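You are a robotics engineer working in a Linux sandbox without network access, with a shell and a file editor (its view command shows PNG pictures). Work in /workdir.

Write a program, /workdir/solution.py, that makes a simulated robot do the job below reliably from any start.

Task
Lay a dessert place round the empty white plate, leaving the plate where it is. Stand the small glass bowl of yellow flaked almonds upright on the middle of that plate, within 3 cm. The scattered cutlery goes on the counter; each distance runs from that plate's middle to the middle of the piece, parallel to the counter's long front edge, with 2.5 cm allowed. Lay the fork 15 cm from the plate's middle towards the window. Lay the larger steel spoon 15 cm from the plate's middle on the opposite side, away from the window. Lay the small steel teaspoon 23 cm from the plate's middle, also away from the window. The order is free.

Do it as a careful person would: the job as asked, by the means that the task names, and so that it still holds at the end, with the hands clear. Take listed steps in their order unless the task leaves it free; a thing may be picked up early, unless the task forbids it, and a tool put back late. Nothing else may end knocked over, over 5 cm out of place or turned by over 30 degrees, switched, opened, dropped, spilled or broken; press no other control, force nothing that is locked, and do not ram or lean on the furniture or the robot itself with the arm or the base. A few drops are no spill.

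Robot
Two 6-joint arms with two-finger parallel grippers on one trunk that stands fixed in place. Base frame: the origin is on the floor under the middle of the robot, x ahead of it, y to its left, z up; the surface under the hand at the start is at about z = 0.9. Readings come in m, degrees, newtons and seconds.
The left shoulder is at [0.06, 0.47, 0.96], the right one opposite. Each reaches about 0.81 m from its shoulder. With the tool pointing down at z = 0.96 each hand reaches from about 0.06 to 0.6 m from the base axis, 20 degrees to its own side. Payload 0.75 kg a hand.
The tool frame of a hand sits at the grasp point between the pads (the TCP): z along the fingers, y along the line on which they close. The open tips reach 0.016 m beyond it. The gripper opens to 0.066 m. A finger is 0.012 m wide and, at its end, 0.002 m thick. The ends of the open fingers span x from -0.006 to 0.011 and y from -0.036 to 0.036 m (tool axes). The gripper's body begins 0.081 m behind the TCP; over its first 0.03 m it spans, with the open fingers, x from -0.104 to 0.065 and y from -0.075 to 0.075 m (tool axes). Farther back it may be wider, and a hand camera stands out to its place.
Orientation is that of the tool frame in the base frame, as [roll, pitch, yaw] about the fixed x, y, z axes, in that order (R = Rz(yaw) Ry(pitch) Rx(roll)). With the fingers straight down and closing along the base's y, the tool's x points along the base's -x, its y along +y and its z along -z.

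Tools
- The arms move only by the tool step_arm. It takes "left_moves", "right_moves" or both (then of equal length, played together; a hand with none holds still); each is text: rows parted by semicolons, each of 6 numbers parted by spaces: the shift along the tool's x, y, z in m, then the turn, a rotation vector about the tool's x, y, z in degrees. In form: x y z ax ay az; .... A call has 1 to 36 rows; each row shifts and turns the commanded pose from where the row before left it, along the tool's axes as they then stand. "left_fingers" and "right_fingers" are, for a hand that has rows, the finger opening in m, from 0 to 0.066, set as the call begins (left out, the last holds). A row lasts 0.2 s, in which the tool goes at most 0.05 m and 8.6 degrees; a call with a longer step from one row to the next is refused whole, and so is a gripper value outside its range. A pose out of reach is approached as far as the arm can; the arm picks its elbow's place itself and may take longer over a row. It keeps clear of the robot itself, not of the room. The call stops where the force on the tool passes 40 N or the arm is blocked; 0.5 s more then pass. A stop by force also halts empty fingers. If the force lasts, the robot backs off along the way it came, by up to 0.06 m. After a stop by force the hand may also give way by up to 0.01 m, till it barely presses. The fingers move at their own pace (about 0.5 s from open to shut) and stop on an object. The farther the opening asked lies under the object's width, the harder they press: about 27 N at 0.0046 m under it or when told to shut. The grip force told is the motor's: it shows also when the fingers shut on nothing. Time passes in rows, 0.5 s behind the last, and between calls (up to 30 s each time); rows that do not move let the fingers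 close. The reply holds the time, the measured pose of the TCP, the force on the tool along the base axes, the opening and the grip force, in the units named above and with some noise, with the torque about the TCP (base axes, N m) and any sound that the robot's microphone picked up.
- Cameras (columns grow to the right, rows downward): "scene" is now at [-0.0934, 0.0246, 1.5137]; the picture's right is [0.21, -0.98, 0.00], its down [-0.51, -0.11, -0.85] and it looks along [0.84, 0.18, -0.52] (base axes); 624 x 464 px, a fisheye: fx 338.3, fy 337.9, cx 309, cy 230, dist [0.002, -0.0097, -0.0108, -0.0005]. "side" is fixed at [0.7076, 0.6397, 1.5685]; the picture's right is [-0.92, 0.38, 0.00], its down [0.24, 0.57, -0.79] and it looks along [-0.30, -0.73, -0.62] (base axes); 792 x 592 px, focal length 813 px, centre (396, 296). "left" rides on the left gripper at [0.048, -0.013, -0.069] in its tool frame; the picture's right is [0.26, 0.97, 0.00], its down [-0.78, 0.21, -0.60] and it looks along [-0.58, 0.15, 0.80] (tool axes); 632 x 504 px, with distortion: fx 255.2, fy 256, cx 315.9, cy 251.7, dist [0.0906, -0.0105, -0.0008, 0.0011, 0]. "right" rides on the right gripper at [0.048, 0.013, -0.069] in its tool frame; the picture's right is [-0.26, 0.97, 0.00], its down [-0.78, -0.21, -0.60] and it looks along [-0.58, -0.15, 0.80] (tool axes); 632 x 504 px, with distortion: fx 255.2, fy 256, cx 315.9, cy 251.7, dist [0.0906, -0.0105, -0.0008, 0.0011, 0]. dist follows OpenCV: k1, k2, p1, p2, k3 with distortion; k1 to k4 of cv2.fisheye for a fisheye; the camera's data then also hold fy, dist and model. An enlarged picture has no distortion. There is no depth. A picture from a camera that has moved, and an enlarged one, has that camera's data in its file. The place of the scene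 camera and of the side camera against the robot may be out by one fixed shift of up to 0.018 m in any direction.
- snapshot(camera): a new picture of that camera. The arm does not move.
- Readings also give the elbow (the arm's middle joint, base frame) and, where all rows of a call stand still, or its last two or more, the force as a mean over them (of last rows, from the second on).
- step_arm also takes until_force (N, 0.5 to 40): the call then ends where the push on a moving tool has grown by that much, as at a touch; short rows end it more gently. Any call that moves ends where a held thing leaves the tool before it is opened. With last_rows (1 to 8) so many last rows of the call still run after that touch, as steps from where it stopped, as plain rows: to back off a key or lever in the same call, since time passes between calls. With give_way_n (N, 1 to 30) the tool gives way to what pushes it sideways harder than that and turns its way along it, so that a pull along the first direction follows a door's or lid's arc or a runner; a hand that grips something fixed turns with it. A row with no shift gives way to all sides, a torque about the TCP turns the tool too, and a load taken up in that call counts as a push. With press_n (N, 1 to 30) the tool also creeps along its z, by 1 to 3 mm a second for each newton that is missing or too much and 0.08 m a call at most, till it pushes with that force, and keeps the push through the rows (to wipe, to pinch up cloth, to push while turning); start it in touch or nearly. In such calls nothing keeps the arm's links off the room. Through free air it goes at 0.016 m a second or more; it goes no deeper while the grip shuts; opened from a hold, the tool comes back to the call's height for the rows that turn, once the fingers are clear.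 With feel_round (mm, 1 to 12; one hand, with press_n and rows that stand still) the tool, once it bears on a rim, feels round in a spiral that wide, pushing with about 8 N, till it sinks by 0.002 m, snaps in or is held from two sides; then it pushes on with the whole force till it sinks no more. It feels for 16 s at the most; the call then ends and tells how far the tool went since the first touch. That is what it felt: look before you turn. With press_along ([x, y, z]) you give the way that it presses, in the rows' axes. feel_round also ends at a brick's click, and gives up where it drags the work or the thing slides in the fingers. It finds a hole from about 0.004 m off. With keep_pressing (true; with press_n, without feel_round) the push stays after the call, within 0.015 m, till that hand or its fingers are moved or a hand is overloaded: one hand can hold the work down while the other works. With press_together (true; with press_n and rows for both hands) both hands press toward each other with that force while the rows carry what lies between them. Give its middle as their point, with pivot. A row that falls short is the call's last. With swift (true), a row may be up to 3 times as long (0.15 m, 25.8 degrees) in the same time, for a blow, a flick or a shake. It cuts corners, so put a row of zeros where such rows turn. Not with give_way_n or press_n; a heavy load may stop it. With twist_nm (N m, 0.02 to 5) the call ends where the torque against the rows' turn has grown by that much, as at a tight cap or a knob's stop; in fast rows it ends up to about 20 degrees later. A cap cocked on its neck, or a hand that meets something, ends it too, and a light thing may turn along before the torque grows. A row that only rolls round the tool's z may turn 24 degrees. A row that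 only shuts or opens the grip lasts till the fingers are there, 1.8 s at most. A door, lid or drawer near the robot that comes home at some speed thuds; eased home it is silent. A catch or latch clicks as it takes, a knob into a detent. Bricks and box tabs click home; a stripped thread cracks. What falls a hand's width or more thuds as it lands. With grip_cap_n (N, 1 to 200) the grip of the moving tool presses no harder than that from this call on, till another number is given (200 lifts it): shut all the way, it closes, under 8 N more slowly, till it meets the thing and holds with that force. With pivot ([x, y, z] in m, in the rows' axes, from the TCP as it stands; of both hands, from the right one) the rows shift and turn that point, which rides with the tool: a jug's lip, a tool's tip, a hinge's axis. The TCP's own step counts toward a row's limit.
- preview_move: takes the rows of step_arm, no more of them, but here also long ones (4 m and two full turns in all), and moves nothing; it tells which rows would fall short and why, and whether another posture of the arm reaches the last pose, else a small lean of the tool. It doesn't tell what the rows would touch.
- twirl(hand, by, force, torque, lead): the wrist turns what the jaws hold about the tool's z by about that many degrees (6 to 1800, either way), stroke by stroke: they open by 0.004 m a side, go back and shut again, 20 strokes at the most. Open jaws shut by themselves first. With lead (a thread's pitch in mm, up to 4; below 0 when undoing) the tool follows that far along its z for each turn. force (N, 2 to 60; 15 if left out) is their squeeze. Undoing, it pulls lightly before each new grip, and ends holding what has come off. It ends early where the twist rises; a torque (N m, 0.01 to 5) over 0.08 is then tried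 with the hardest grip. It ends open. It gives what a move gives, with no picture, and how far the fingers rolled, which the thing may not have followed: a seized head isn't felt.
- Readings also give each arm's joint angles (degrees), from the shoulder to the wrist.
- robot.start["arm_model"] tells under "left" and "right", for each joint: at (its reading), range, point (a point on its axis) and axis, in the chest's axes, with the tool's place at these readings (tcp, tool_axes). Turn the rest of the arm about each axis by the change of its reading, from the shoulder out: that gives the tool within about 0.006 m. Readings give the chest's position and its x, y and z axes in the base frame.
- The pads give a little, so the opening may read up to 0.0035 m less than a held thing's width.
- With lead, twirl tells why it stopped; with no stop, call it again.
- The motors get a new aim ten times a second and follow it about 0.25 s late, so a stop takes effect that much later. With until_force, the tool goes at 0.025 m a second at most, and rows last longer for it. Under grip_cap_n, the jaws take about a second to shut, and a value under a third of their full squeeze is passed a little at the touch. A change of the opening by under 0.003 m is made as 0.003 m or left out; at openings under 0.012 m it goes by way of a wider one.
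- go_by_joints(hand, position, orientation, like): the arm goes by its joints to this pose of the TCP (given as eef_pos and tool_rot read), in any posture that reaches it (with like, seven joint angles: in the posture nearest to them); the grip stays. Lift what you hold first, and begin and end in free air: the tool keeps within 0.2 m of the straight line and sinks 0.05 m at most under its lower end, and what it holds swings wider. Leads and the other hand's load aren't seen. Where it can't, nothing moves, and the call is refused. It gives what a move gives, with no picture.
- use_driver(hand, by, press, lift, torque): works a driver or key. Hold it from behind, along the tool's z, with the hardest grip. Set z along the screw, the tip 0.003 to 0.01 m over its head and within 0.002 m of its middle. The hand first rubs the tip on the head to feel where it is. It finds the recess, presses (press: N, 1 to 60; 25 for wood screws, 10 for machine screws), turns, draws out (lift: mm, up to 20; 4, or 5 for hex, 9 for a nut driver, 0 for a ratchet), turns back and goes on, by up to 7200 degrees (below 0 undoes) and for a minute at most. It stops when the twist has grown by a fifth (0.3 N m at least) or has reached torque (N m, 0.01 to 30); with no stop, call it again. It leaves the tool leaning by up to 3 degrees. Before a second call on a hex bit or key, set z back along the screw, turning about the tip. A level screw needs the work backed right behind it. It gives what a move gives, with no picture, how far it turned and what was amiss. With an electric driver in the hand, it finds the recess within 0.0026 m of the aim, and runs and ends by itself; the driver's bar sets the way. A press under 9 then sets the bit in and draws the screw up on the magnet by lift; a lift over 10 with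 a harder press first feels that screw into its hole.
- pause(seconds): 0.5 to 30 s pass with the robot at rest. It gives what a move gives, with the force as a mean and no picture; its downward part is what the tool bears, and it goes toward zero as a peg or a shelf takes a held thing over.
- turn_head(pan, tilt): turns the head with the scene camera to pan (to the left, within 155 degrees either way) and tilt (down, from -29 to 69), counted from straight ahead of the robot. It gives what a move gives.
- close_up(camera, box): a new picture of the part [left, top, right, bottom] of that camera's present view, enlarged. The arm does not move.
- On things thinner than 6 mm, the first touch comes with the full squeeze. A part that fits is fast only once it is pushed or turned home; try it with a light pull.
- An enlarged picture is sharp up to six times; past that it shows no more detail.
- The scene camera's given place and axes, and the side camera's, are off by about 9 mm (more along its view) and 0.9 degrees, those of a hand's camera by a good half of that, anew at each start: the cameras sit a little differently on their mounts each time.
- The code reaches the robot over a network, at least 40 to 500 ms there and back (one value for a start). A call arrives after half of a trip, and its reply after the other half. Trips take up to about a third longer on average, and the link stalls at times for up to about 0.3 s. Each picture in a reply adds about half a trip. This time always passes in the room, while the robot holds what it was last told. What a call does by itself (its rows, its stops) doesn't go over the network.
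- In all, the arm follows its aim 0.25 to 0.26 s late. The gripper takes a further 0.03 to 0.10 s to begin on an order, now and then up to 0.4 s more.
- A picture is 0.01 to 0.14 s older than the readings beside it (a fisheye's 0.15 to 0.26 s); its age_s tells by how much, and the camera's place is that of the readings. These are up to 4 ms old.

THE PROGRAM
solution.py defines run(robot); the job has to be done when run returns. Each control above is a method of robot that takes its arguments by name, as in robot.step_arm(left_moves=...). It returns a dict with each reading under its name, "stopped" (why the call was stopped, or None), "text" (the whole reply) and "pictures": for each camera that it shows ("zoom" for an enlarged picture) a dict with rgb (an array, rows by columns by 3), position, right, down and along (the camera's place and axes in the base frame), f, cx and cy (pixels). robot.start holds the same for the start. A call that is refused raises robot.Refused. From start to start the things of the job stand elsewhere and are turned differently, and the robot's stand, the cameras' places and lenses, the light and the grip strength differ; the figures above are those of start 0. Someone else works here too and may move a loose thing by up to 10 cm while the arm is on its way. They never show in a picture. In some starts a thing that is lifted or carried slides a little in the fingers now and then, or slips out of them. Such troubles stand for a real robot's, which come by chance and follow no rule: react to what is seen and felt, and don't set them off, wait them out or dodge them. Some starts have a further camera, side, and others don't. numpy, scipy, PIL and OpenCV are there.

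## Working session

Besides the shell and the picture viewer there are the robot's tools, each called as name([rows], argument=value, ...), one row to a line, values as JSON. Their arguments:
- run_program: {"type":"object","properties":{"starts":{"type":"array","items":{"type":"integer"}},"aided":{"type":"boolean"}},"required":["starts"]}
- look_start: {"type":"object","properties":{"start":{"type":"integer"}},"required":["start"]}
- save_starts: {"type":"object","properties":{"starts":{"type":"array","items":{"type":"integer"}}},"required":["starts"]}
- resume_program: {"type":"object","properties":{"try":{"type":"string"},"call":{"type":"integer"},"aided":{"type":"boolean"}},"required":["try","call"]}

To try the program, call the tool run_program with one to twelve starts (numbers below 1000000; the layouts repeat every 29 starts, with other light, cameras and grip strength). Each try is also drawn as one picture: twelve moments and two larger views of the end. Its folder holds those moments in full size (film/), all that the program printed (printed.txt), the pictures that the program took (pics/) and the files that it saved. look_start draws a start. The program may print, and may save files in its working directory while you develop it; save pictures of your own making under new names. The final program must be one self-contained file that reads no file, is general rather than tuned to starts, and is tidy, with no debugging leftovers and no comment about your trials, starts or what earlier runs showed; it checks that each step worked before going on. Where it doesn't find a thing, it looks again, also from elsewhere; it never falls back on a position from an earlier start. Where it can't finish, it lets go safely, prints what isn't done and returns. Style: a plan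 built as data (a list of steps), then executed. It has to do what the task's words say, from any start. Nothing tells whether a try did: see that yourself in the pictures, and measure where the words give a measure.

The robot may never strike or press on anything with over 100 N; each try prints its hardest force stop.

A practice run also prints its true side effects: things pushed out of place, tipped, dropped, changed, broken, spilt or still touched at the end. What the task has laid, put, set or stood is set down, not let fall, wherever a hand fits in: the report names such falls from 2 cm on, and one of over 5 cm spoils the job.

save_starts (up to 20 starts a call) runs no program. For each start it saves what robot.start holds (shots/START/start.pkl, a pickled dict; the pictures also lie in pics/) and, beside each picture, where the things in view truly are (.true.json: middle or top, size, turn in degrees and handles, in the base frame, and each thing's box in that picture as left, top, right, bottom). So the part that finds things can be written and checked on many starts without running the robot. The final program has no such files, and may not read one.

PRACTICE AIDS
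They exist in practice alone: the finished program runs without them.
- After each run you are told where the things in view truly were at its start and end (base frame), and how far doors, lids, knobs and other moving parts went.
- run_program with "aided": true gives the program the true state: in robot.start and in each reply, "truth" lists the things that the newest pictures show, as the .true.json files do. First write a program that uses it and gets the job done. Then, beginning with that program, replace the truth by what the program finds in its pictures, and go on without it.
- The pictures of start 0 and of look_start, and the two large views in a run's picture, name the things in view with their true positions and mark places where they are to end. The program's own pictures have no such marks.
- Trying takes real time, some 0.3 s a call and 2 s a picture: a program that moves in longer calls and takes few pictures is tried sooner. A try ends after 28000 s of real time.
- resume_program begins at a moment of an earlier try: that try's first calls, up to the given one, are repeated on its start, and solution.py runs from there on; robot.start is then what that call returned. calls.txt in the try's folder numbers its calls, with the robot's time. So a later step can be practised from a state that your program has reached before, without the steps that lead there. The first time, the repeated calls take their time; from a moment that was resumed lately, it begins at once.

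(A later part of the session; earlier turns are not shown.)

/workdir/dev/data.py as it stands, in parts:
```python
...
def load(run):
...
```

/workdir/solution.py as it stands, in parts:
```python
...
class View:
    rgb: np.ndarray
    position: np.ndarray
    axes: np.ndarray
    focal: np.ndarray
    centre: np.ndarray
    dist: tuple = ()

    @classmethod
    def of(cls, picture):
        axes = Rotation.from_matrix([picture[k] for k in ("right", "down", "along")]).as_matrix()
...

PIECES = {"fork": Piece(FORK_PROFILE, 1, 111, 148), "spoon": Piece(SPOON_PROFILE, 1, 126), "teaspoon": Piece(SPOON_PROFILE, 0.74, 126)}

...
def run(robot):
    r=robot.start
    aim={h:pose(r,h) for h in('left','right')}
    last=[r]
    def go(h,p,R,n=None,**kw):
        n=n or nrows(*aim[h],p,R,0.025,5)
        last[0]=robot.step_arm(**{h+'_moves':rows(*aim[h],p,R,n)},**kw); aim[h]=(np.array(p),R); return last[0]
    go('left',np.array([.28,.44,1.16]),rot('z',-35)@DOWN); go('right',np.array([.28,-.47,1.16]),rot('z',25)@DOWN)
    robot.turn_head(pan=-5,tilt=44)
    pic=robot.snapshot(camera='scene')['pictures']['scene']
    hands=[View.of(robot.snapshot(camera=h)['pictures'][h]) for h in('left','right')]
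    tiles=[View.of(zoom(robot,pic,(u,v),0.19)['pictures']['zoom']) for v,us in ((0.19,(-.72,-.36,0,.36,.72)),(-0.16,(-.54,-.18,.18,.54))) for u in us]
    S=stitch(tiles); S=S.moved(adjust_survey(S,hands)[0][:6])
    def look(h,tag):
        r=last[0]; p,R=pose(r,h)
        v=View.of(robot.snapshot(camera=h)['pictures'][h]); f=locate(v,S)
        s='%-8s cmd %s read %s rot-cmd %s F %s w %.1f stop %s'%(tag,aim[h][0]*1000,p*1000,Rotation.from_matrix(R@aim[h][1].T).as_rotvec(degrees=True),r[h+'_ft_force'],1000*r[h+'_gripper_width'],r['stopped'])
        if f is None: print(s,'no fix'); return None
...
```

View /workdir/dev/v.png

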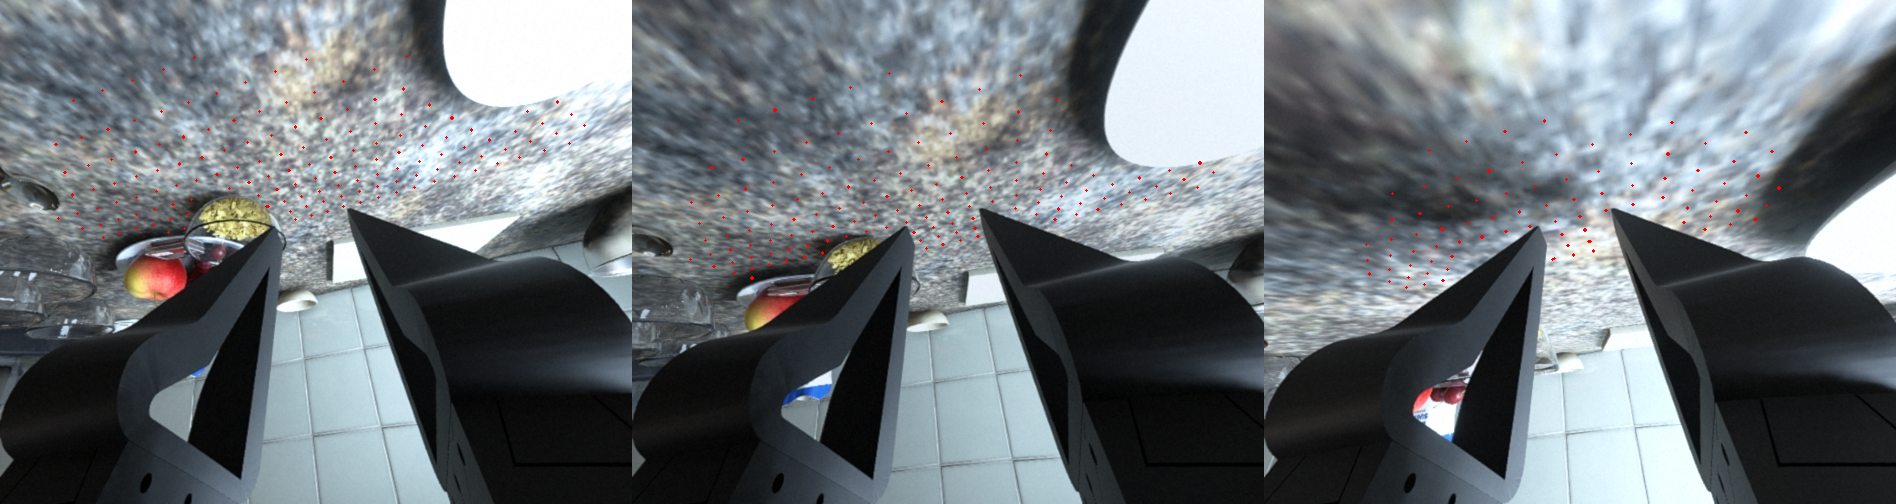

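```bash
cd /workdir
cat > dev/main.py <<'E'
"""Lay a dessert place round the white plate.

The head camera surveys the counter in enlarged pictures, and the things are found by their outlines.
A plan, a list of transfers, is built from that and carried out, with a new survey after each transfer.
The joint readings are too rough for thin cutlery, so each hand finds its true pose by matching the
counter's speckle in its own camera against the survey, and finds the last millimetres by touch.

Poses are 4 x 4 matrices in the base frame; lengths are in metres and angles in radians.
"""
import itertools
import math
from dataclasses import dataclass, replace

import cv2
import numpy as np
from scipy import ndimage, optimize
from scipy.spatial.transform import Rotation

# ---------------------------------------------------------------- the job and its things

COUNTER_Z = 0.9
PLATE_RADIUS, PLATE_RIM, PLATE_WELL = 0.1, 0.019, 0.009
BOWL_RADIUS, BOWL_RIM, BOWL_FLARE = 0.0548, 0.052, math.radians(16)
ALMONDS_RADIUS, ALMONDS_LEVEL = 0.03, 0.02

# Distance from the plate's middle along the front edge. The window is at the counter's left end (+).
SETTING = {"bowl": 0.0, "fork": 0.15, "spoon": -0.15, "teaspoon": -0.23}
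ALLOWED = {"bowl": 0.03, "fork": 0.025, "spoon": 0.025, "teaspoon": 0.025}
MOST_SETBACKS = 10

# Cutlery outlines: (distance from the handle's end, half width, height over the counter) in mm.
FORK_PROFILE = [(0, 2, 1.5), (5, 6, 1.5), (29, 6.2, 3.8), (54, 5.3, 7), (79, 4, 10), (103, 2.7, 12), (111, 3, 11.8),
                (119, 6, 11), (128, 10, 9.3), (138, 12, 6.4), (148, 12.2, 3.8), (156, 11.5, 3), (163, 11.2, 4.3),
                (173, 11, 9), (195, 10.3, 21.5)]
SPOON_PROFILE = [(0, 2, 1.5), (5, 6, 1.5), (29, 6.4, 2.7), (54, 5.8, 6.4), (79, 4.5, 11), (104, 3.2, 15.5),
                 (119, 2.8, 17), (126, 3.5, 16.3), (129, 9, 16), (135, 14.5, 15.5), (144, 18.3, 15), (155, 19.5, 15),
                 (166, 18.2, 15), (177, 14, 15.3), (185, 8, 15.5), (189, 1, 15.6)]


class Setback(Exception):
    """A step did not go as planned; the counter has to be looked at again."""


class Piece:
    """The outline of a piece of cutlery about its middle, with x pointing from handle to head."""

    def __init__(self, profile, neck, scale=1.0, tines_from=None):
        profile = np.array(profile) * scale / 1000
        self.length = profile[-1, 0]
        self.neck = neck * scale / 1000 - self.length / 2
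        self.along, self.half_width, self.height = profile[:, 0] - self.length / 2, profile[:, 1], profile[:, 2]
        edges = [np.column_stack([self.along, side * self.half_width, self.height]) for side in (1, -1)]
        if tines_from:
            tines = edges[0][profile[:, 0] >= tines_from / 1000]
            edges += [tines * [1, share, 1] for share in (-0.3, 0.3)]
        lines = [resample(edge, 0.002) for edge in edges]
        self.starts = np.vstack([line[:-1] for line in lines])
        self.ends = np.vstack([line[1:] for line in lines])
        x, y, _ = (self.starts + self.ends).T / 2
        cuts = [(self.neck - self.length / 2) / 2, self.neck, (self.neck + self.length / 2) / 2]
        self.parts = np.eye(8, dtype=np.float32)[2 * np.digitize(x, cuts) + (y > 0)]

    def height_at(self, along):
        return np.interp(along, self.along, self.height)


def resample(line, step):
    run = np.concatenate([[0], np.cumsum(np.linalg.norm(np.diff(line, axis=0), axis=1))])
    at = np.linspace(0, run[-1], round(run[-1] / step) + 1)
    return np.column_stack([np.interp(at, run, column) for column in line.T])


PIECES = {"fork": Piece(FORK_PROFILE, neck=111, tines_from=148),
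          "spoon": Piece(SPOON_PROFILE, neck=126),
          "teaspoon": Piece(SPOON_PROFILE, neck=126, scale=0.74)}
THINGS = ("plate", *SETTING)

# ---------------------------------------------------------------- geometry

UP = np.array([0.0, 0.0, 1.0])


def frame(position=(0, 0, 0), rotation=np.eye(3)):
    pose = np.eye(4)
    pose[:3, :3], pose[:3, 3] = rotation, position
    return pose


def turn(axis, angle):
    return frame(rotation=Rotation.from_euler(axis, angle).as_matrix())


def lying(xy, yaw=0.0, z=COUNTER_Z):
    return frame((xy[0], xy[1], z)) @ turn("z", yaw)


def shifted(pose, shift):
    return frame(shift) @ pose


def placed(pose, points):
    return points @ pose[:3, :3].T + pose[:3, 3]


def yaw_of(pose):
    return math.atan2(pose[1, 0], pose[0, 0])


def apart(a, b):
    return float(np.linalg.norm(a[:2, 3] - b[:2, 3]))


def wrapped(angle):
    return (angle + math.pi) % (2 * math.pi) - math.pi


def spread(reach, step):
    return np.linspace(-reach, reach, 2 * round(reach / step) + 1)


def unit(vectors):
    return vectors / np.maximum(np.linalg.norm(vectors, axis=-1, keepdims=True), 1e-9)


def from_rotvec(vector):
    return Rotation.from_rotvec(vector).as_matrix()


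def to_rotvec(matrix):
    return Rotation.from_matrix(matrix).as_rotvec()


FINGERS_DOWN = turn("y", math.pi)

# ---------------------------------------------------------------- pictures


@dataclass
class View:
    """A picture with its camera; the rows of `axes` are the picture's right, down and along."""
    rgb: np.ndarray
    position: np.ndarray
    axes: np.ndarray
    focal: np.ndarray
    centre: np.ndarray
    dist: tuple = ()

    @classmethod
    def of(cls, picture):
        axes = Rotation.from_matrix([picture[key] for key in ("right", "down", "along")]).as_matrix()
        return cls(picture["rgb"], np.array(picture["position"], float), axes,
                   np.array([picture["f"], picture.get("fy", picture["f"])]),
                   np.array([picture["cx"], picture["cy"]]) - 0.5, tuple(picture.get("dist", ())))

    def moved(self, change):
        """The same picture from a camera shifted by change[:3] and turned by change[3:]."""
        return replace(self, position=self.position + change[:3], axes=self.axes @ from_rotvec(change[3:]).T)

    def pixels(self, points):
        local = (points - self.position) @ self.axes.T
        uv = np.clip(local[..., :2] / np.maximum(local[..., 2:], 1e-4), -2, 2)
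        if self.dist:
            k1, k2, p1, p2, _ = self.dist
            u, v = np.moveaxis(uv, -1, 0)
            r2 = np.minimum(u * u + v * v, 4)
            gain = 1 + k1 * r2 + k2 * r2 * r2
            uv = np.stack([u * gain + 2 * p1 * u * v + p2 * (r2 + 2 * u * u),
                           v * gain + 2 * p2 * u * v + p1 * (r2 + 2 * v * v)], -1)
        return uv * self.focal + self.centre

    def on_counter(self, pixels):
        """The points of the counter at these pixels of an undistorted picture."""
        rays = (pixels - self.centre) / self.focal @ self.axes[:2] + self.axes[2]
        return self.position + rays * (COUNTER_Z - self.position[2]) / rays[..., 2:]

    def colours(self, points):
        return cv2.remap(self.rgb, self.pixels(points).astype(np.float32), None, cv2.INTER_LINEAR)


def stitch(tiles):
    """Blend enlarged pictures from one camera pose into a single view."""
    focal = np.mean([tile.focal for tile in tiles], axis=0)
    corners = np.array([(corner - tile.centre) / tile.focal
                        for tile in tiles for corner in (0, np.array(tile.rgb.shape[1::-1]))])
    centre = -corners.min(0) * focal
    width, height = np.ceil(np.ptp(corners, axis=0) * focal).astype(int)
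    total, weight = np.zeros((height, width, 3), np.float32), np.zeros((height, width, 1), np.float32)
    for tile in tiles:
        scale = focal / tile.focal
        warp = np.column_stack([np.diag(scale), centre - tile.centre * scale])
        inside = np.pad(np.ones(np.subtract(tile.rgb.shape[:2], 4), np.uint8), 2)
        ramp = cv2.warpAffine(cv2.distanceTransform(inside, cv2.DIST_L1, 3), warp, (width, height))[..., None]
        total += ramp * cv2.warpAffine(tile.rgb, warp, (width, height), flags=cv2.INTER_CUBIC)
        weight += ramp
    rgb = (total / np.maximum(weight, 1e-6)).round().astype(np.uint8)
    return replace(tiles[0], rgb=rgb, focal=focal, centre=centre)


def blur(image, sigma):
    return cv2.GaussianBlur(image, (0, 0), sigma)


def shrink(image, factor):
    return cv2.resize(image, None, fx=1 / factor, fy=1 / factor, interpolation=cv2.INTER_AREA)


def wide_blur(image, sigma):
    return cv2.resize(blur(shrink(image, 8), sigma / 8), image.shape[1::-1])


def correlate(image, kernel):
    return cv2.filter2D(image, -1, kernel, borderType=cv2.BORDER_CONSTANT)


def peaks(scores, spacing, least, most):
    found = np.argwhere((scores == ndimage.maximum_filter(scores, spacing)) & (scores > least))
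    return sorted(map(tuple, found), key=lambda cell: -scores[cell])[:most]


class Chart:
    """A view laid flat on the level z, over a box (low corner, high corner); rows run along x."""

    def __init__(self, view, box, cell, z=COUNTER_Z):
        self.view, self.low, self.cell, self.z = view, np.array(box[0], float), cell, z
        counts = np.round((box[1] - self.low) / cell).astype(int)
        self.points = self.place(np.stack(np.indices(counts), -1))
        self.rgb = view.colours(self.points)
        self.seen = cv2.erode(self.rgb.any(2).astype(np.uint8), np.ones((9, 9))) > 0
        self.shade = np.log(self.rgb.mean(2, dtype=np.float32) + 12)

    def place(self, cells):
        xy = self.low + np.asarray(cells) * self.cell
        return np.concatenate([xy, np.full(xy.shape[:-1] + (1,), self.z)], -1)

    def cells(self, points):
        """Where points of any height show in the chart."""
        eye = self.view.position
        flat = eye[:2] + (points[..., :2] - eye[:2]) * (eye[2] - self.z) / (eye[2] - points[..., 2:])
        return (flat - self.low) / self.cell

    def speckle(self):
        band = blur(self.shade, 0.001 / self.cell) - blur(self.shade, 0.004 / self.cell)
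        return self.seen * band / np.sqrt(blur(band * band, 0.006 / self.cell) + 0.02 ** 2)


def box_round(point, reach):
    return point[:2] - reach, point[:2] + reach


# ---------------------------------------------------------------- where the cameras truly are

HAND_DOUBT = np.array([0.008] * 3 + [0.07] * 3)
HEAD_DOUBT = np.array([0.012] * 3 + [0.015] * 3)
FEWEST_MATCHES = 15


def match_speckle(view, survey, doubt):
    """Pixels of a hand's view and the points of the surveyed counter that they show, or None."""
    cell, half = 0.001, 16
    span, reach = float(np.clip(2.2 * (view.position[2] - COUNTER_Z), 0.15, 0.32)), round(doubt / cell)
    chart = Chart(view, box_round(view.position, span), cell)
    mine = chart.speckle()
    known = Chart(survey, box_round(view.position, span + reach * cell), cell).speckle()
    here, there = [], []
    for i, j in itertools.product(range(half, len(mine) - half, round(span / cell / 15)), repeat=2):
        patch = mine[i - half:i + half + 1, j - half:j + half + 1]
        if not patch.all() or patch.std() < 0.5:
            continue
        window = known[i - half:i + half + 2 * reach + 1, j - half:j + half + 2 * reach + 1]
        fit = cv2.matchTemplate(window, patch, cv2.TM_CCORR) / patch.size / patch.std()
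        a, b = np.unravel_index(fit.argmax(), fit.shape)
        if fit[a, b] > 0.4 and 0 < a < fit.shape[0] - 1 and 0 < b < fit.shape[1] - 1:
            here.append((i, j))
            there.append((i + a - reach + summit(*fit[a - 1:a + 2, b]), j + b - reach + summit(*fit[a, b - 1:b + 2])))
    if len(here) < 8:
        return None
    here, there = np.array(here, float), np.array(there, float)
    agreeing = cv2.findHomography(here, there, cv2.RANSAC, 1.5, maxIters=4000)[1].ravel() > 0
    if agreeing.sum() < 8:
        return None
    return view.pixels(chart.place(here[agreeing])), chart.place(there[agreeing])


def summit(before, top, after):
    """The offset of a parabola's top from the middle one of three samples."""
    return 0.5 * (after - before) / max(2 * top - before - after, 1e-9)


def locate(view, survey, guess=np.zeros(6)):
    """The change that brings a hand's camera to its true pose, and the matches that show it, or None."""
    change = guess
    for doubt in (0.05, 0.012, 0.005):
        match = match_speckle(view.moved(change), survey, doubt)
        if match is None:
            return None
        pixels, points = match
        change = optimize.least_squares(
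            lambda c: np.append(view.moved(c).pixels(points) - pixels, c / HAND_DOUBT),
            change, loss="soft_l1", x_scale=HAND_DOUBT).x
    misfit = np.linalg.norm(view.moved(change).pixels(points) - pixels, axis=1)
    if len(pixels) < FEWEST_MATCHES or np.median(misfit) > 1.5:
        return None
    return change, pixels, points


def head_error(survey, hand_views):
    """The change of the head camera's pose that makes the counter look the same from the hands."""
    fixes = [(view, *fix) for view in hand_views if (fix := locate(view, survey))]

    def misfit(changes):
        head, *hands = changes.reshape(-1, 6)
        parts = [head / HEAD_DOUBT]
        for change, (view, _, pixels, points) in zip(hands, fixes):
            points = survey.moved(head).on_counter(survey.pixels(points))
            parts += [change / HAND_DOUBT, (view.moved(change).pixels(points) - pixels).ravel()]
        return np.concatenate(parts)

    first = np.concatenate([np.zeros(6), *(fix[1] for fix in fixes)])
    return optimize.least_squares(misfit, first, x_scale="jac").x[:6]


# ---------------------------------------------------------------- finding the things

PIECE_FIT, PLATE_FIT, BOWL_FIT = 0.38, 0.5, 0.3


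@dataclass
class Sighting:
    score: float
    pose: np.ndarray


def best_of(sightings):
    return max(sightings, key=lambda sighting: sighting.score, default=None)


class Edges(Chart):
    """A chart of the sharp edges: `field` holds (cos, sin) of twice their direction, weighted up to 1."""

    def __init__(self, view, box, z=COUNTER_Z):
        super().__init__(view, box, 0.0005, z)
        fine = blur(self.shade, 0.4)
        fine -= 0.8 * blur(fine, 1.2)
        dx, dy = cv2.Sobel(fine, -1, 0, 1), cv2.Sobel(fine, -1, 1, 0)
        energy = blur(dx * dx + dy * dy, 1.0)
        usual = np.exp(wide_blur(np.log(energy + 1e-4), 24))
        field = blur(np.dstack([dy * dy - dx * dx, -2 * dx * dy]), 1.0) * (self.seen / (energy + usual))[..., None]
        self.field = (field - wide_blur(field, 48)) * self.seen[..., None]

    def agreement(self, starts, ends, shifts):
        """How well an edge runs along each short line (columns) under each shift (rows)."""
        a, b = self.cells(starts), self.cells(ends)
        at = np.float32((a + b) / 2) + np.float32(self.cells(starts[0] + shifts) - a[0])[:, None]
        field = cv2.remap(self.field, np.ascontiguousarray(at[..., ::-1]), None, cv2.INTER_LINEAR)
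        double = np.float32(2 * np.arctan2(*(b - a).T[::-1]))
        return field[..., 0] * np.cos(double) + field[..., 1] * np.sin(double)

    def front_edge(self):
        """A pose on the counter's front edge with y along it: the innermost of the long straight lines."""
        line = np.outer(spread(0.42, 0.004), [0, 1, 0])
        depths, yaws = np.arange(0.16, 0.45, 0.001), spread(0.2, 0.002)
        fits = []
        for yaw in yaws:
            pose = lying((0, 0), yaw)
            points = placed(pose, line)
            fits.append(self.agreement(points[:-1], points[1:], np.outer(depths, pose[:3, 0])).mean(1))
        best = np.argmax((np.maximum(fits, 0) ** 3).sum(1))
        if fits[best].max() < 0.25:
            return None
        return lying((0, 0), yaws[best]) @ frame((depths[fits[best] > 0.3 * fits[best].max()].max(), 0, 0))

    def bars(self, allowed):
        """Poses of narrow straight strips of edges, which may be handles."""
        cell = 4 * self.cell
        field = shrink(self.field * allowed[..., None], 4)
        x, y = np.meshgrid(spread(0.044, cell), spread(0.044, cell), indexing="ij")
        yaws, fits = np.radians(np.arange(0, 180, 3)), []
        for yaw in yaws:
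            along, across = x * math.cos(yaw) + y * math.sin(yaw), y * math.cos(yaw) - x * math.sin(yaw)
            strip = (np.abs(along) < 0.045) * np.clip((0.006 - np.abs(across)) / cell, 0, 1)
            fits.append(correlate(field @ np.float32([math.cos(2 * yaw), math.sin(2 * yaw)]), strip / strip.sum()))
        best_yaw = yaws[np.argmax(fits, 0)]
        return [lying(self.place(4 * np.array(at) + 1.5), best_yaw[at]) for at in peaks(np.max(fits, 0), 15, 0.1, 50)]

    def fit_piece(self, piece, pose, slide, side, swing, step):
        """The best fit of a piece's outline near a pose. Each part of it that is in view has to agree."""
        shifts = np.array([(x, y, 0) for x in spread(slide, 1.5 * step) for y in spread(side, step)]) @ pose[:3, :3].T
        at = np.float32(self.cells(placed(pose, piece.starts)))[None, :, ::-1]
        in_view = piece.parts * cv2.remap(np.uint8(self.seen), at.copy(), None, cv2.INTER_NEAREST).T
        in_view = in_view[:, in_view.sum(0) > 0.4 * piece.parts.sum(0)]
        if in_view.shape[1] < 6:
            return Sighting(0, pose)
        fits = []
        for angle in spread(swing, step / (0.4 * piece.length)):
            turned = pose @ turn("z", angle)
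            each = self.agreement(placed(turned, piece.starts), placed(turned, piece.ends), shifts)
            scores = np.exp(np.log(np.maximum(each @ in_view / in_view.sum(0), 0) + 0.03).mean(1))
            fits.append(Sighting(scores.max(), shifted(turned, shifts[scores.argmax()])))
        return best_of(fits)

    def settle_piece(self, piece, pose):
        pose = self.fit_piece(piece, pose, 0.006, 0.003, 0.05, 0.001).pose
        return self.fit_piece(piece, pose, 0.0015, 0.001, 0.015, 0.0004)

    def piece_on_bar(self, piece, bar):
        """The best fit of a piece whose arched handle shows as this bar, either way round."""
        eye, fits = self.view.position, []
        marks = np.array([-0.4 * piece.length, piece.neck - 0.1 * piece.length])
        nearer = 1 - piece.height_at(marks) / (eye[2] - COUNTER_Z)
        for way in (1, -1):
            shown = bar[:3, 3] + np.outer(marks - marks.mean(), way * bar[:3, 0])
            near, far = eye + (shown - eye) * nearer[:, None]
            pose = lying((near + far) / 2, math.atan2(*(far - near)[1::-1])) @ frame((-marks.mean(), 0, 0))
            fits.append(self.fit_piece(piece, pose, 0.045, 0.006, 0.11, 0.002))
        return self.settle_piece(piece, best_of(fits).pose)

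    def rings(self, radius, least):
        """Circles of about this radius on the chart's level, as (score, middle)."""
        cell, field, fits = 2 * self.cell, shrink(self.field, 2), []
        x, y = np.meshgrid(*[spread(round(1.1 * radius, 3), cell)] * 2, indexing="ij")
        double = 2 * np.arctan2(y, x)
        for size in radius * np.linspace(0.97, 1.03, 7):
            ring = np.clip(1.2 - np.abs(np.hypot(x, y) - size) / cell, 0, 1)
            fits.append(-(correlate(field[..., 0], ring * np.cos(double))
                          + correlate(field[..., 1], ring * np.sin(double))) / ring.sum())
        best = np.max(fits, 0)
        return [(best[at], self.place(2 * np.array(at) + 0.5)) for at in peaks(best, 21, least, 12)]


def disc_colours(view, middle, inner, outer):
    """Hue (0 to 180), saturation and value (0 to 255) of a flat ring."""
    radius, angle = np.meshgrid(np.linspace(inner, outer, 12), np.radians(np.arange(0, 360, 4)))
    points = middle + np.dstack([radius * np.cos(angle), radius * np.sin(angle), 0 * radius])
    return np.moveaxis(cv2.cvtColor(view.colours(points), cv2.COLOR_RGB2HSV), -1, 0)


def almond_share(view, foot):
    hue, saturation, value = disc_colours(view, foot + ALMONDS_LEVEL * UP, 0, ALMONDS_RADIUS)
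    return np.mean((hue > 14) & (hue < 38) & (saturation > 70) & (value > 50))


def find_plate(view, box):
    """A round rim of the plate's size with plain white inside it."""
    found = []
    for score, middle in Edges(view, box, COUNTER_Z + PLATE_RIM).rings(PLATE_RADIUS, PLATE_FIT):
        _, saturation, value = disc_colours(view, middle, 0.065, 0.092)
        white = np.mean((saturation < 70) & (value > 0.75 * np.percentile(value, 80)))
        if white > 0.65:
            found.append(Sighting(score * white, lying(middle)))
    return best_of(found)


def find_bowl(view, box, foot_z):
    """A round rim of the bowl's size with yellow under it, for a bowl that stands on the level foot_z."""
    found = []
    for score, middle in Edges(view, box, foot_z + BOWL_RIM).rings(BOWL_RADIUS, BOWL_FIT):
        pose = lying(middle, z=foot_z)
        if almond_share(view, pose[:3, 3]) > 0.5:
            found.append(Sighting(score, pose))
    return best_of(found)


def find_cutlery(edges, front, names, taken):
    """The best fits of the named pieces that do not share an outline with each other or with `taken`."""
    bars = edges.bars((edges.points - front[:3, 3]) @ front[:3, 0] > 0.002)
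    fits = [(name, edges.piece_on_bar(PIECES[name], bar)) for name in names for bar in bars]
    found = dict(taken)
    for name, fit in sorted(fits, key=lambda entry: -entry[1].score):
        if name not in found and fit.score > PIECE_FIT and not any(
                same_outline(fit.pose, pose) for other, pose in found.items() if other in PIECES):
            found[name] = fit.pose
    return found


def same_outline(a, b):
    along, across, _ = np.abs((np.linalg.inv(a) @ b)[:3, 3])
    return along < 0.1 and across < 0.015 and abs(a[:3, 0] @ b[:3, 0]) > 0.95


def find_things(view, box, front, known):
    """`known` (poses by name) together with the things that this view adds to it."""
    found = dict(known)
    if "plate" not in found and (plate := find_plate(view, box)):
        found["plate"] = plate.pose
    if "bowl" not in found:
        bowl = find_bowl(view, box, COUNTER_Z)
        if "plate" in found and (not bowl or apart(bowl.pose, found["plate"]) < PLATE_RADIUS):
            bowl = find_bowl(view, box_round(found["plate"][:3, 3], 0.16), COUNTER_Z + PLATE_WELL)
        if bowl:
            found["bowl"] = bowl.pose
    missing = [name for name in PIECES if name not in found]
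    return find_cutlery(Edges(view, box), front, missing, found) if missing else found


def find_near(view, name, pose):
    """The pose of a thing if the view shows it within a few centimetres of `pose`, or None."""
    box = box_round(pose[:3, 3], 0.14)
    if name == "bowl":
        bowl = find_bowl(view, box, pose[2, 3])
        return lying(bowl.pose[:2, 3], yaw_of(pose), pose[2, 3]) if bowl and apart(bowl.pose, pose) < 0.03 else None
    edges = Edges(view, box)
    fit = edges.settle_piece(PIECES[name], edges.fit_piece(PIECES[name], pose, 0.021, 0.016, 0.2, 0.0015).pose)
    return fit.pose if fit.score > 0.3 else None


# ---------------------------------------------------------------- the arms

TIP_REACH = 0.016
OPEN = 0.066
STRETCH_PLANNED, STRETCH_MOST = 0.018, 0.004     # how far the wrist stays short of a straight arm
PARKED = {"left": frame((0.28, 0.44, 1.16)) @ turn("z", math.radians(-35)) @ FINGERS_DOWN,
          "right": frame((0.28, -0.47, 1.16)) @ turn("z", math.radians(25)) @ FINGERS_DOWN}


class Arm:
    """One arm: its reach, its commanded pose (`aim`) and the error of its readings as last seen."""

    def __init__(self, robot, side):
        self.robot, self.side, self.reading = robot, side, robot.start
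        model = robot.start["arm_model"][side]
        shoulder, elbow, wrist = (np.array(model["point"][joint]) for joint in (1, 3, 5))
        self.shoulder = shoulder + robot.start["chest position"]
        self.upper, self.fore, self.hand = (np.linalg.norm(link) for link in
                                            (elbow - shoulder, wrist - elbow, model["tcp"] - wrist))
        self.aim = self.read_pose()
        self.shift_error, self.turn_error = np.zeros(3), np.eye(3)

    def read_pose(self):
        rotation = Rotation.from_euler("xyz", self.reading[f"{self.side}_tool_rot"], degrees=True)
        return frame(self.reading[f"{self.side}_eef_pos"], rotation.as_matrix())

    def pose(self):
        read = self.read_pose()
        return frame(read[:3, 3] + self.shift_error, self.turn_error @ read[:3, :3])

    def opening(self):
        return self.reading[f"{self.side}_gripper_width"]

    def wrist(self, poses):
        return poses[..., :3, 3] - self.hand * poses[..., :3, 2] - self.shoulder

    def strain(self, poses):
        """The cost of holding each pose: it grows as the arm straightens, and is infinite out of range."""
        wrist = self.wrist(poses)
        distance = np.linalg.norm(wrist, axis=-1)
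        sideways = unit(np.cross(UP, wrist))
        droop = np.arccos(np.clip((self.fore ** 2 + distance ** 2 - self.upper ** 2) / (2 * self.fore * distance), -1, 1))
        forearm = np.cos(droop)[..., None] * unit(wrist) + np.sin(droop)[..., None] * np.cross(sideways, unit(wrist))
        bend = np.degrees(np.arccos(np.sum(forearm * poses[..., :3, 2], -1)))
        hinge = unit(np.cross(forearm, poses[..., :3, 2]))
        roll = np.degrees(np.arccos(np.clip(np.sum(hinge * poses[..., :3, 1], -1), -1, 1)))
        slack = self.upper + self.fore - distance
        possible = (slack > STRETCH_PLANNED) & (distance > 0.2) & (bend > 25) & (bend < 118) & (roll < 150)
        return np.where(possible, (np.maximum(0.045 - slack, 0) / 0.03) ** 2 + (roll / 200) ** 2, np.inf)

    def within_reach(self, pose):
        """The pose, leant a little and then drawn in if the wrist would be out of reach."""
        most = self.upper + self.fore - STRETCH_MOST
        for _ in range(12):
            wrist = self.wrist(pose)
            if np.linalg.norm(wrist) <= most:
                return pose
            lean = from_rotvec(math.radians(0.5) * unit(np.cross(pose[:3, 2], wrist)))
            pose = frame(pose[:3, 3], lean @ pose[:3, :3])
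        wrist = self.wrist(pose)
        excess = np.linalg.norm(wrist[:2]) - math.sqrt(most ** 2 - wrist[2] ** 2)
        return shifted(pose, -max(excess, 0) * unit(wrist * [1, 1, 0]))

    def between(self, start, end, shares):
        """Poses on the straight way from start to end, rolling the way round that the wrist allows."""
        ends = []
        for pose in (start, end):
            lean = unit(np.cross(-UP, pose[:3, 2])) * math.acos(np.clip(-pose[2, 2], -1, 1))
            heading = math.atan2(*(pose[:3, 3] - self.shoulder)[1::-1])
            yaw = yaw_of(from_rotvec(-lean) @ pose[:3, :3] @ FINGERS_DOWN[:3, :3])
            ends.append(np.array([*pose[:3, 3], *lean, heading + wrapped(yaw - heading)]))
        mixes = ends[0] + np.outer(shares, ends[1] - ends[0])
        return [frame(mix[:3], from_rotvec(mix[3:6])) @ turn("z", mix[6]) @ FINGERS_DOWN for mix in mixes]

    def way_to(self, target, pace):
        """Waypoints to a target, about `pace` apart, closer at both ends for a gentle start and stop."""
        way = self.between(self.pose(), target, np.linspace(0, 1, 9))
        length = np.linalg.norm(target[:3, 3] - way[0][:3, 3])
        angle = sum(np.linalg.norm(to_rotvec(a[:3, :3].T @ b[:3, :3])) for a, b in zip(way, way[1:]))
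        count = max(math.ceil(length / pace), math.ceil(math.degrees(angle) / 4.5), 2)
        shares = np.arange(1, count + 1) / count
        return self.between(way[0], target, shares * shares * (3 - 2 * shares))

    def command(self, aims, fingers=None):
        """Play commanded poses, one a row; a stop on the way is a setback."""
        grip = {} if fingers is None else {f"{self.side}_fingers": fingers}
        for first in range(0, len(aims), 36):
            batch = [self.aim, *aims[first:first + 36]]
            steps = [np.linalg.inv(a) @ b for a, b in zip(batch, batch[1:])]
            rows = [[*step[:3, 3], *np.degrees(to_rotvec(step[:3, :3]))] for step in steps]
            moves = "; ".join(" ".join(f"{value:.5f}" for value in row) for row in rows)
            self.reading = self.robot.step_arm(**{f"{self.side}_moves": moves}, **grip)
            self.aim = batch[-1]
            if self.reading["stopped"]:
                self.aim = self.read_pose()
                raise Setback(f"the {self.side} arm stopped: {self.reading['stopped']}")

    def follow(self, way, fingers=None):
        """Take the true hand along waypoints: the aim keeps its present offset from it."""
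        now = self.pose()
        shift, rotation = self.aim[:3, 3] - now[:3, 3], now[:3, :3].T @ self.aim[:3, :3]
        self.command([self.within_reach(frame(pose[:3, 3] + shift, pose[:3, :3] @ rotation)) for pose in way], fingers)

    def go(self, target, pace=0.028, fingers=None):
        self.follow(self.way_to(target, pace), fingers)

    def nudge(self, shift, fingers=None):
        count = max(math.ceil(np.linalg.norm(shift) / 0.012), 1)
        self.command([self.within_reach(shifted(self.aim, shift * (k + 1) / count)) for k in range(count)], fingers)

    def grip(self, opening):
        self.command([self.aim] * 3, opening)

    def rise(self, height, way=UP):
        """Go up by a height, making up for what the joints' friction swallows."""
        goal = self.pose()[2, 3] + height
        for _ in range(3):
            missing = goal - self.pose()[2, 3]
            if missing > 0.004:
                self.nudge(way * missing / way[2])

    def sink_to_touch(self, expected_z, overshoot):
        """Go down in small steps until the hand stops following, then take the push off again.

        Tells whether it touched, which it has to do no more than `overshoot` under the expected height.
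        """
        step, lag = 0.003, 0.0
        while (z := self.pose()[2, 3]) > expected_z - overshoot:
            self.nudge(-step * UP)
            lag = max(lag + step - (z - self.pose()[2, 3]), 0.0)
            if lag > (0.003 if z < expected_z + 0.011 else 0.008):
                self.nudge((lag + 0.002) * UP)
                if z > expected_z + 0.016:
                    raise Setback(f"the {self.side} hand met something on its way down")
                return True
        return False

    def snapshot(self):
        return View.of(self.robot.snapshot(camera=self.side)["pictures"][self.side])

    def look(self, survey):
        """Find the hand's true pose by its camera. Gives the picture at that pose, or None."""
        view = self.snapshot()
        lever = self.read_pose()[:3, 3] - view.position
        last = np.append(self.shift_error + lever - self.turn_error @ lever, to_rotvec(self.turn_error))
        fix = locate(view, survey, last) or locate(view, survey)
        if fix is None:
            return None
        self.turn_error = from_rotvec(fix[0][3:])
        self.shift_error = fix[0][:3] + self.turn_error @ lever - lever
        return view.moved(fix[0])

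    def park(self):
        self.shift_error, self.turn_error = np.zeros(3), np.eye(3)
        parked, now = PARKED[self.side], self.pose()
        if np.abs(now - parked).max() < 0.04 and np.linalg.norm(now[:3, 3] - parked[:3, 3]) < 0.025:
            return
        if now[2, 3] < SAFE_Z - 0.02:
            self.go(shifted(now, (SAFE_Z - now[2, 3]) * UP))
        self.go(parked, fingers=OPEN)


# ---------------------------------------------------------------- planning

SAFE_Z = COUNTER_Z + 0.14
GRASP_OPENING = {"bowl": 0.04, "fork": 0.034, "spoon": 0.034, "teaspoon": 0.032}
RELAY_SPOTS = [(x, y) for x in np.arange(0.34, 0.63, 0.035) for y in spread(0.21, 0.035)]


@dataclass
class Transfer:
    """One step of the plan. `grasp` and `release` are the tool's poses in the thing's own frame."""
    thing: str
    arm: Arm
    source: np.ndarray
    grasp: np.ndarray
    goal: np.ndarray
    release: np.ndarray
    cost: float


def cutlery_holds(piece):
    """Families of holds, as (cost, poses, costs when taking, costs when laying).

    Within a family the piece lies flat at both ends: the hand only rolls about the piece's length.
    """
    rolls = np.radians([0, 7, -7, 14, -14, 21, -21])
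    for back, pitch, flip in itertools.product((0.07, 0.16), np.radians([0, 10, 18, 25, 31, 36, -10, -20, -30]), (0, 1)):
        along = -back * piece.length
        height = TIP_REACH * math.cos(pitch) + 0.004 * abs(math.sin(pitch))
        tcp = (along - (height - piece.height_at(along)) * math.tan(pitch), 0, height)
        hold = frame(tcp) @ turn("y", -pitch) @ turn("z", flip * math.pi) @ FINGERS_DOWN
        axis = frame((0, 0, piece.height_at(along)))
        poses = np.array([axis @ turn("x", roll) @ np.linalg.inv(axis) @ hold for roll in rolls])
        yield 8 * (back - 0.07) + 2 * pitch ** 2 + 0.6 * flip, poses, 40 * rolls ** 2, 12 * rolls ** 2


def bowl_holds():
    """Families of pinches on the wall, as above; within a family only the place round the rim differs."""
    azimuths = np.radians(np.arange(0, 360, 10))
    for lean, tip, flip in itertools.product(np.radians([0, 12, -12, 24, -24, 34, -34]), np.radians([0, 5, 10]), (0, 1)):
        hold = (frame((0, BOWL_RADIUS - 0.003, BOWL_RIM - 0.005)) @ turn("x", -BOWL_FLARE - tip)
                @ turn("y", lean) @ turn("z", flip * math.pi) @ FINGERS_DOWN)
        poses = np.array([turn("z", azimuth) @ hold for azimuth in azimuths])
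        yield 3 * lean ** 2 + 20 * tip ** 2, poses, 0 * azimuths, 0 * azimuths


HOLDS = {"bowl": list(bowl_holds()), **{name: list(cutlery_holds(piece)) for name, piece in PIECES.items()}}


def hand_points(opening):
    """Points on the fingers, the camera and the gripper's body, in the tool frame."""
    fingers = [(x * depth, side * (opening / 2 + bulk), z) for side in (1, -1) for x in (1, -1)
               for depth, bulk, z in ((0.004, 0.002, TIP_REACH), (0.008, 0.01, -0.005), (0.013, 0.02, -0.03),
                                      (0.02, 0.035, -0.06))]
    camera = [(x, y, -0.06) for x in (0.035, 0.06) for y in (-0.025, 0.025)]
    body = [(x, y, z) for x in (-0.104, -0.05, 0.01, 0.065) for y in (-0.075, -0.025, 0.025, 0.075)
            for z in (-0.081, -0.111)]
    return np.array(fingers), np.array(camera + body)


def posts(name, pose):
    """A thing as upright cylinders: rows of (x, y, radius, top)."""
    if name in PIECES:
        piece = PIECES[name]
        along = np.linspace(-0.47, 0.47, 14) * piece.length
        middles = placed(pose, np.outer(along, [1, 0, 0]))
        radii = np.interp(along, piece.along, piece.half_width) + 0.002
        return np.column_stack([middles[:, :2], radii, middles[:, 2] + piece.height_at(along) + 0.002])
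    radius, height = (PLATE_RADIUS, PLATE_RIM) if name == "plate" else (BOWL_RADIUS, BOWL_RIM)
    return np.array([[*pose[:2, 3], radius, pose[2, 3] + height + 0.001]])


def posts_without(places, *names):
    return np.vstack([posts(name, pose) for name, pose in places.items() if name not in names])


def gaps(points, obstacles):
    """The level distance of each point (rows) from each cylinder (columns)."""
    return np.linalg.norm(points[:, None, :2] - obstacles[:, :2], axis=-1) - obstacles[:, 2]


def hand_fits(tool, opening, obstacles):
    fingers, body = (placed(tool, points) for points in hand_points(opening))
    return body[:, 2].min() > COUNTER_Z + 0.012 and all(
        np.maximum(gaps(points, obstacles), points[:, 2:] - obstacles[:, 3]).min() > margin
        for points, margin in ((fingers, 0.003), (body, 0.012)))


def room_for(name, pose, places, margin):
    """Whether a thing would lie clear of the others at this pose. The bowl may stand on the plate."""
    own = posts(name, pose)
    others = posts_without(places, name, *(["plate"] if pose[2, 3] > COUNTER_Z else []))
    return (gaps(own, others) - own[:, 2:3]).min() > margin


def plan_transfer(name, source, goal, places, arms):
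    """The easiest way for one arm to take a thing from source to goal, or None."""
    obstacles, best = posts_without(places, name), None
    for arm, (cost, holds, *end_costs) in itertools.product(arms, HOLDS[name]):
        ends = [arm.strain(place @ holds) + extra for place, extra in zip((source, goal), end_costs)]
        if cost + ends[0].min() + ends[1].min() >= (best.cost if best else np.inf):
            continue
        chosen = [next((k for k in np.argsort(costs) if np.isfinite(costs[k])
                        and hand_fits(place @ holds[k], GRASP_OPENING[name], obstacles)), None)
                  for place, costs in zip((source, goal), ends)]
        if None not in chosen:
            total = cost + ends[0][chosen[0]] + ends[1][chosen[1]]
            if best is None or total < best.cost:
                best = Transfer(name, arm, source, holds[chosen[0]], goal, holds[chosen[1]], total)
    return best


def waiting_places(name, places, goals):
    """Free places within reach of both arms where a thing can be set down on its way."""
    for spot, yaw in itertools.product(RELAY_SPOTS, np.radians([0] if name == "bowl" else [0, 60, -60])):
        pose = lying(spot, yaw)
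        if room_for(name, pose, places, 0.03) and room_for(name, pose, {**goals, "plate": places["plate"]}, 0.02):
            yield pose


def plan_thing(name, places, goals, arms):
    """The transfers that bring a thing to its goal: one, or two by way of a free place."""
    source, goal = places[name], goals[name]
    if not room_for(name, goal, places, 0.008):
        return None
    direct = plan_transfer(name, source, goal, places, arms)
    if direct:
        return [direct]
    routes = []
    for spot in waiting_places(name, places, goals):
        first = plan_transfer(name, source, spot, places, arms)
        second = first and plan_transfer(name, spot, goal, places, arms)
        if second:
            routes.append([first, second])
    return min(routes, key=lambda route: sum(t.cost + 3 * apart(t.source, t.goal) for t in route), default=None)


def goals_for(places, front):
    """Where each thing belongs; the cutlery lies square to the front edge, handles to the front."""
    plate = lying(places["plate"][:2, 3], yaw_of(front))
    return {name: plate @ frame((0, distance, PLATE_WELL if name == "bowl" else 0)) for name, distance in SETTING.items()}


def misplaced(places, front, share):
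    """The things that are not seen within this share of their allowance."""
    goals = goals_for(places, front)
    return [name for name in SETTING if name not in places or apart(places[name], goals[name]) > share * ALLOWED[name]]


def build_plan(places, front, arms):
    """The transfers that finish the job, as far as it can be done, in an order that finds each goal free."""
    places, goals, plan = dict(places), goals_for(places, front), []
    waiting = [name for name in misplaced(places, front, 0.55) if name in places]
    while waiting:
        route = next(filter(None, (plan_thing(name, places, goals, arms) for name in waiting)), None)
        if route:
            waiting.remove(route[0].thing)
        elif plan:
            break
        else:
            asides = (plan_transfer(name, places[name], spot, places, arms) for name in waiting
                      if not room_for(name, places[name], {**goals, "plate": places["plate"]}, 0.008)
                      for spot in waiting_places(name, places, goals))
            route = sorted(filter(None, asides), key=lambda transfer: transfer.cost)[:1]
            if not route:
                break
        plan += route
        places[route[-1].thing] = route[-1].goal
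    return plan


# ---------------------------------------------------------------- doing it

SURVEY_BOX = ((0.15, -0.7), (0.87, 0.57))
SURVEY_HEAD = {"pan": -5, "tilt": 44}
# Squares of the head's view that cover the counter, as (right, down) slopes of their middles.
TILES = [(u, 0.19) for u in spread(0.72, 0.36)] + [(u, -0.16) for u in (-0.54, -0.18, 0.18, 0.54)]
TILE_HALF = 0.19


class Waiter:
    """Keeps what is known of the counter and carries the plan out."""

    def __init__(self, robot):
        self.robot = robot
        self.arms = [Arm(robot, side) for side in PARKED]
        self.survey = self.head_error = self.front = None
        self.places = {}

    def tile(self, fisheye, middle):
        """An enlarged, undistorted square of the head camera's view."""
        outline = middle + TILE_HALF * np.array([(u, v) for u in (-1, 0, 1) for v in (-1, 0, 1)])
        lens = np.array([[fisheye["f"], 0, fisheye["cx"]], [0, fisheye["fy"], fisheye["cy"]], [0, 0, 1]])
        grid = cv2.fisheye.distortPoints(outline[None], lens, np.array(fisheye["dist"], float)).reshape(3, 3, 2)
        box = grid[0, :, 0].max(), grid[:, 0, 1].max(), grid[2, :, 0].min(), grid[:, 2, 1].min()
        return View.of(self.robot.close_up(camera="scene", box=[round(side) for side in box])["pictures"]["zoom"])

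    def take_survey(self):
        for arm in self.arms:
            arm.park()
        if self.head_error is None:
            self.robot.turn_head(**SURVEY_HEAD)
        survey = stitch([self.tile(self.robot.start["pictures"]["scene"], middle) for middle in TILES])
        if self.head_error is None:
            self.head_error = head_error(survey, [arm.snapshot() for arm in self.arms])
        self.survey = survey.moved(self.head_error)
        if self.front is None:
            self.front = Edges(self.survey, SURVEY_BOX).front_edge()

    def look_round(self):
        self.take_survey()
        self.places = find_things(self.survey, SURVEY_BOX, self.front, {})

    def look(self, arm):
        view = arm.look(self.survey)
        if view is None:
            raise Setback(f"the {arm.side} hand does not recognise the counter")
        return view

    def take(self, step):
        """Close in on the thing under the hand's camera, grip it and lift it. Gives the hold as it came out."""
        arm, name, source = step.arm, step.thing, step.source
        tool = source @ step.grasp
        hover = shifted(tool, 0.04 * UP - 0.05 * tool[:3, 2])
        arm.go(shifted(hover, max(SAFE_Z - hover[2, 3], 0.03) * UP), fingers=OPEN)
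        arm.look(self.survey)
        for height in (0.09, 0.06):
            tool = source @ step.grasp
            arm.go(shifted(tool, height * (0.45 * UP - 0.55 * tool[:3, 2])), 0.015)
            source = find_near(self.look(arm), name, source)
            if source is None:
                raise Setback(f"the {name} is not where it was")
        tool = source @ step.grasp
        way_in = -tool[:3, 2] if name == "bowl" else UP
        arm.go(shifted(tool, 0.035 * way_in), 0.01, GRASP_OPENING[name])
        arm.look(self.survey)
        if name == "bowl":
            arm.go(shifted(tool, 0.012 * way_in), 0.008)
            arm.go(tool, 0.008)
        else:
            arm.go(shifted(tool, 0.013 * UP), 0.008)
            if not arm.sink_to_touch(tool[2, 3], 0.014):
                raise Setback(f"the {arm.side} hand does not feel the counter")
        arm.grip(0.0)
        arm.look(self.survey)
        hold = arm.pose()
        if name != "bowl" and not 0.002 < arm.opening() < 0.016:
            raise Setback(f"the fingers missed the {name}")
        # The pinch draws the thing sideways to the fingers, so only the error along them remains.
        error = tool[:3, :3].T @ (hold[:3, 3] - tool[:3, 3]) * [1, 0, 1]
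        arm.rise(0.025)
        return frame(error)

    def carry(self, step, tool):
        """Carry the thing low over the counter, rising only where other things are in the way."""
        arm = step.arm
        obstacles = posts_without(self.places, step.thing)
        own = posts(step.thing, np.eye(4))
        underside = placed(np.linalg.inv(step.release), np.column_stack([own[:, :2], 0 * own[:, 0]]))
        points = np.vstack([underside, *hand_points(0.01)])
        widths = np.pad(own[:, 2], (0, len(points) - len(own)))
        way = arm.way_to(shifted(tool, 0.03 * UP), 0.016)
        lifts = []
        for pose in way:
            at = placed(pose, points)
            near = gaps(at, obstacles) < widths[:, None] + 0.02
            lifts.append(np.max(np.where(near, obstacles[:, 3] + 0.012 - at[:, 2:], 0), initial=0))
        lifts = ndimage.uniform_filter1d(ndimage.maximum_filter1d(lifts, 5), 3)
        arm.rise(lifts[0])
        arm.follow([shifted(pose, lift * UP) for pose, lift in zip(way, lifts)])

    def put(self, step, tool):
        """Lower the thing until it rests, let go and draw the fingers out."""
        arm = step.arm
        for height in (0.022, 0.012):
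            arm.look(self.survey)
            arm.go(shifted(tool, height * UP), 0.008)
        arm.sink_to_touch(tool[2, 3], 0.006)
        arm.grip(GRASP_OPENING[step.thing])
        arm.rise(0.045, unit(UP - tool[:3, 2]))

    def transfer(self, step):
        tool = step.goal @ step.release @ self.take(step)
        self.carry(step, tool)
        self.put(step, tool)

    def let_go(self, arm):
        arm.grip(0.04)
        arm.rise(0.05)

    def lay_place(self):
        setbacks = 0
        self.look_round()
        while setbacks < MOST_SETBACKS and "plate" in self.places:
            plan = build_plan(self.places, self.front, self.arms)
            if not plan:
                break
            try:
                for step in plan:
                    print(f"{step.thing}: {step.arm.side} hand, to {step.goal[:2, 3].round(3)}")
                    expected = {**self.places, step.thing: step.goal}
                    try:
                        self.transfer(step)
                    except Setback:
                        self.let_go(step.arm)
                        raise
                    finally:
                        self.look_round()
                    for name, pose in expected.items():
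                        if name not in self.places or apart(self.places[name], pose) > 0.012:
                            raise Setback(f"the {name} is not where it was expected")
            except Setback as setback:
                print(f"planning anew: {setback}")
                setbacks += 1


def run(robot):
    waiter = Waiter(robot)
    waiter.lay_place()
    print("left to do:", misplaced(waiter.places, waiter.front, 1.0))
E
cat > dev/t11.py <<'E'
import sys,pickle,time,glob,json
import main as M, numpy as np, vis
from main import *
np.set_printoptions(precision=3,suppress=True,linewidth=200)
class R: pass
NAMES={'plate':'side plate','bowl':'smoked glass bowl','fork':'fork','spoon':'spoon','teaspoon':'teaspoon'}
def desc(t):
    z=(t.source@t.grasp)[:3,2]; z2=(t.goal@t.release)[:3,2]
    return '%s/%s c%.1f tilt%.0f/%.0f sl%.0f/%.0f'%(t.thing[:4],t.arm.side[0],t.cost,np.degrees(np.arccos(-z[2])),np.degrees(np.arccos(-z2[2])),*[1000*(t.arm.upper+t.arm.fore-np.linalg.norm(t.arm.wrist(p))) for p in (t.source@t.grasp,t.goal@t.release)])
def layout(s):
    T={}
    for f in glob.glob(f'../shots/{s}/pics/*.true.json'):
        for t in json.load(open(f))['things']: T[t['name']]=t
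    return {n:lying(T[m]['centre'],np.radians(T[m]['yaw']) if n in PIECES else 0) for n,m in NAMES.items()}
if __name__=='__main__':
  for s in range(29):
    r=R(); r.start=pickle.load(open(f'../shots/{s}/start.pkl','rb'))
    t0=time.time(); plan=build_plan(layout(s),lying((0.24,0)),[Arm(r,h) for h in PARKED])
    print(s,' | '.join(desc(t) for t in plan),'%.1fs'%(time.time()-t0))
E
cd dev; python3 t11.py
```

```text
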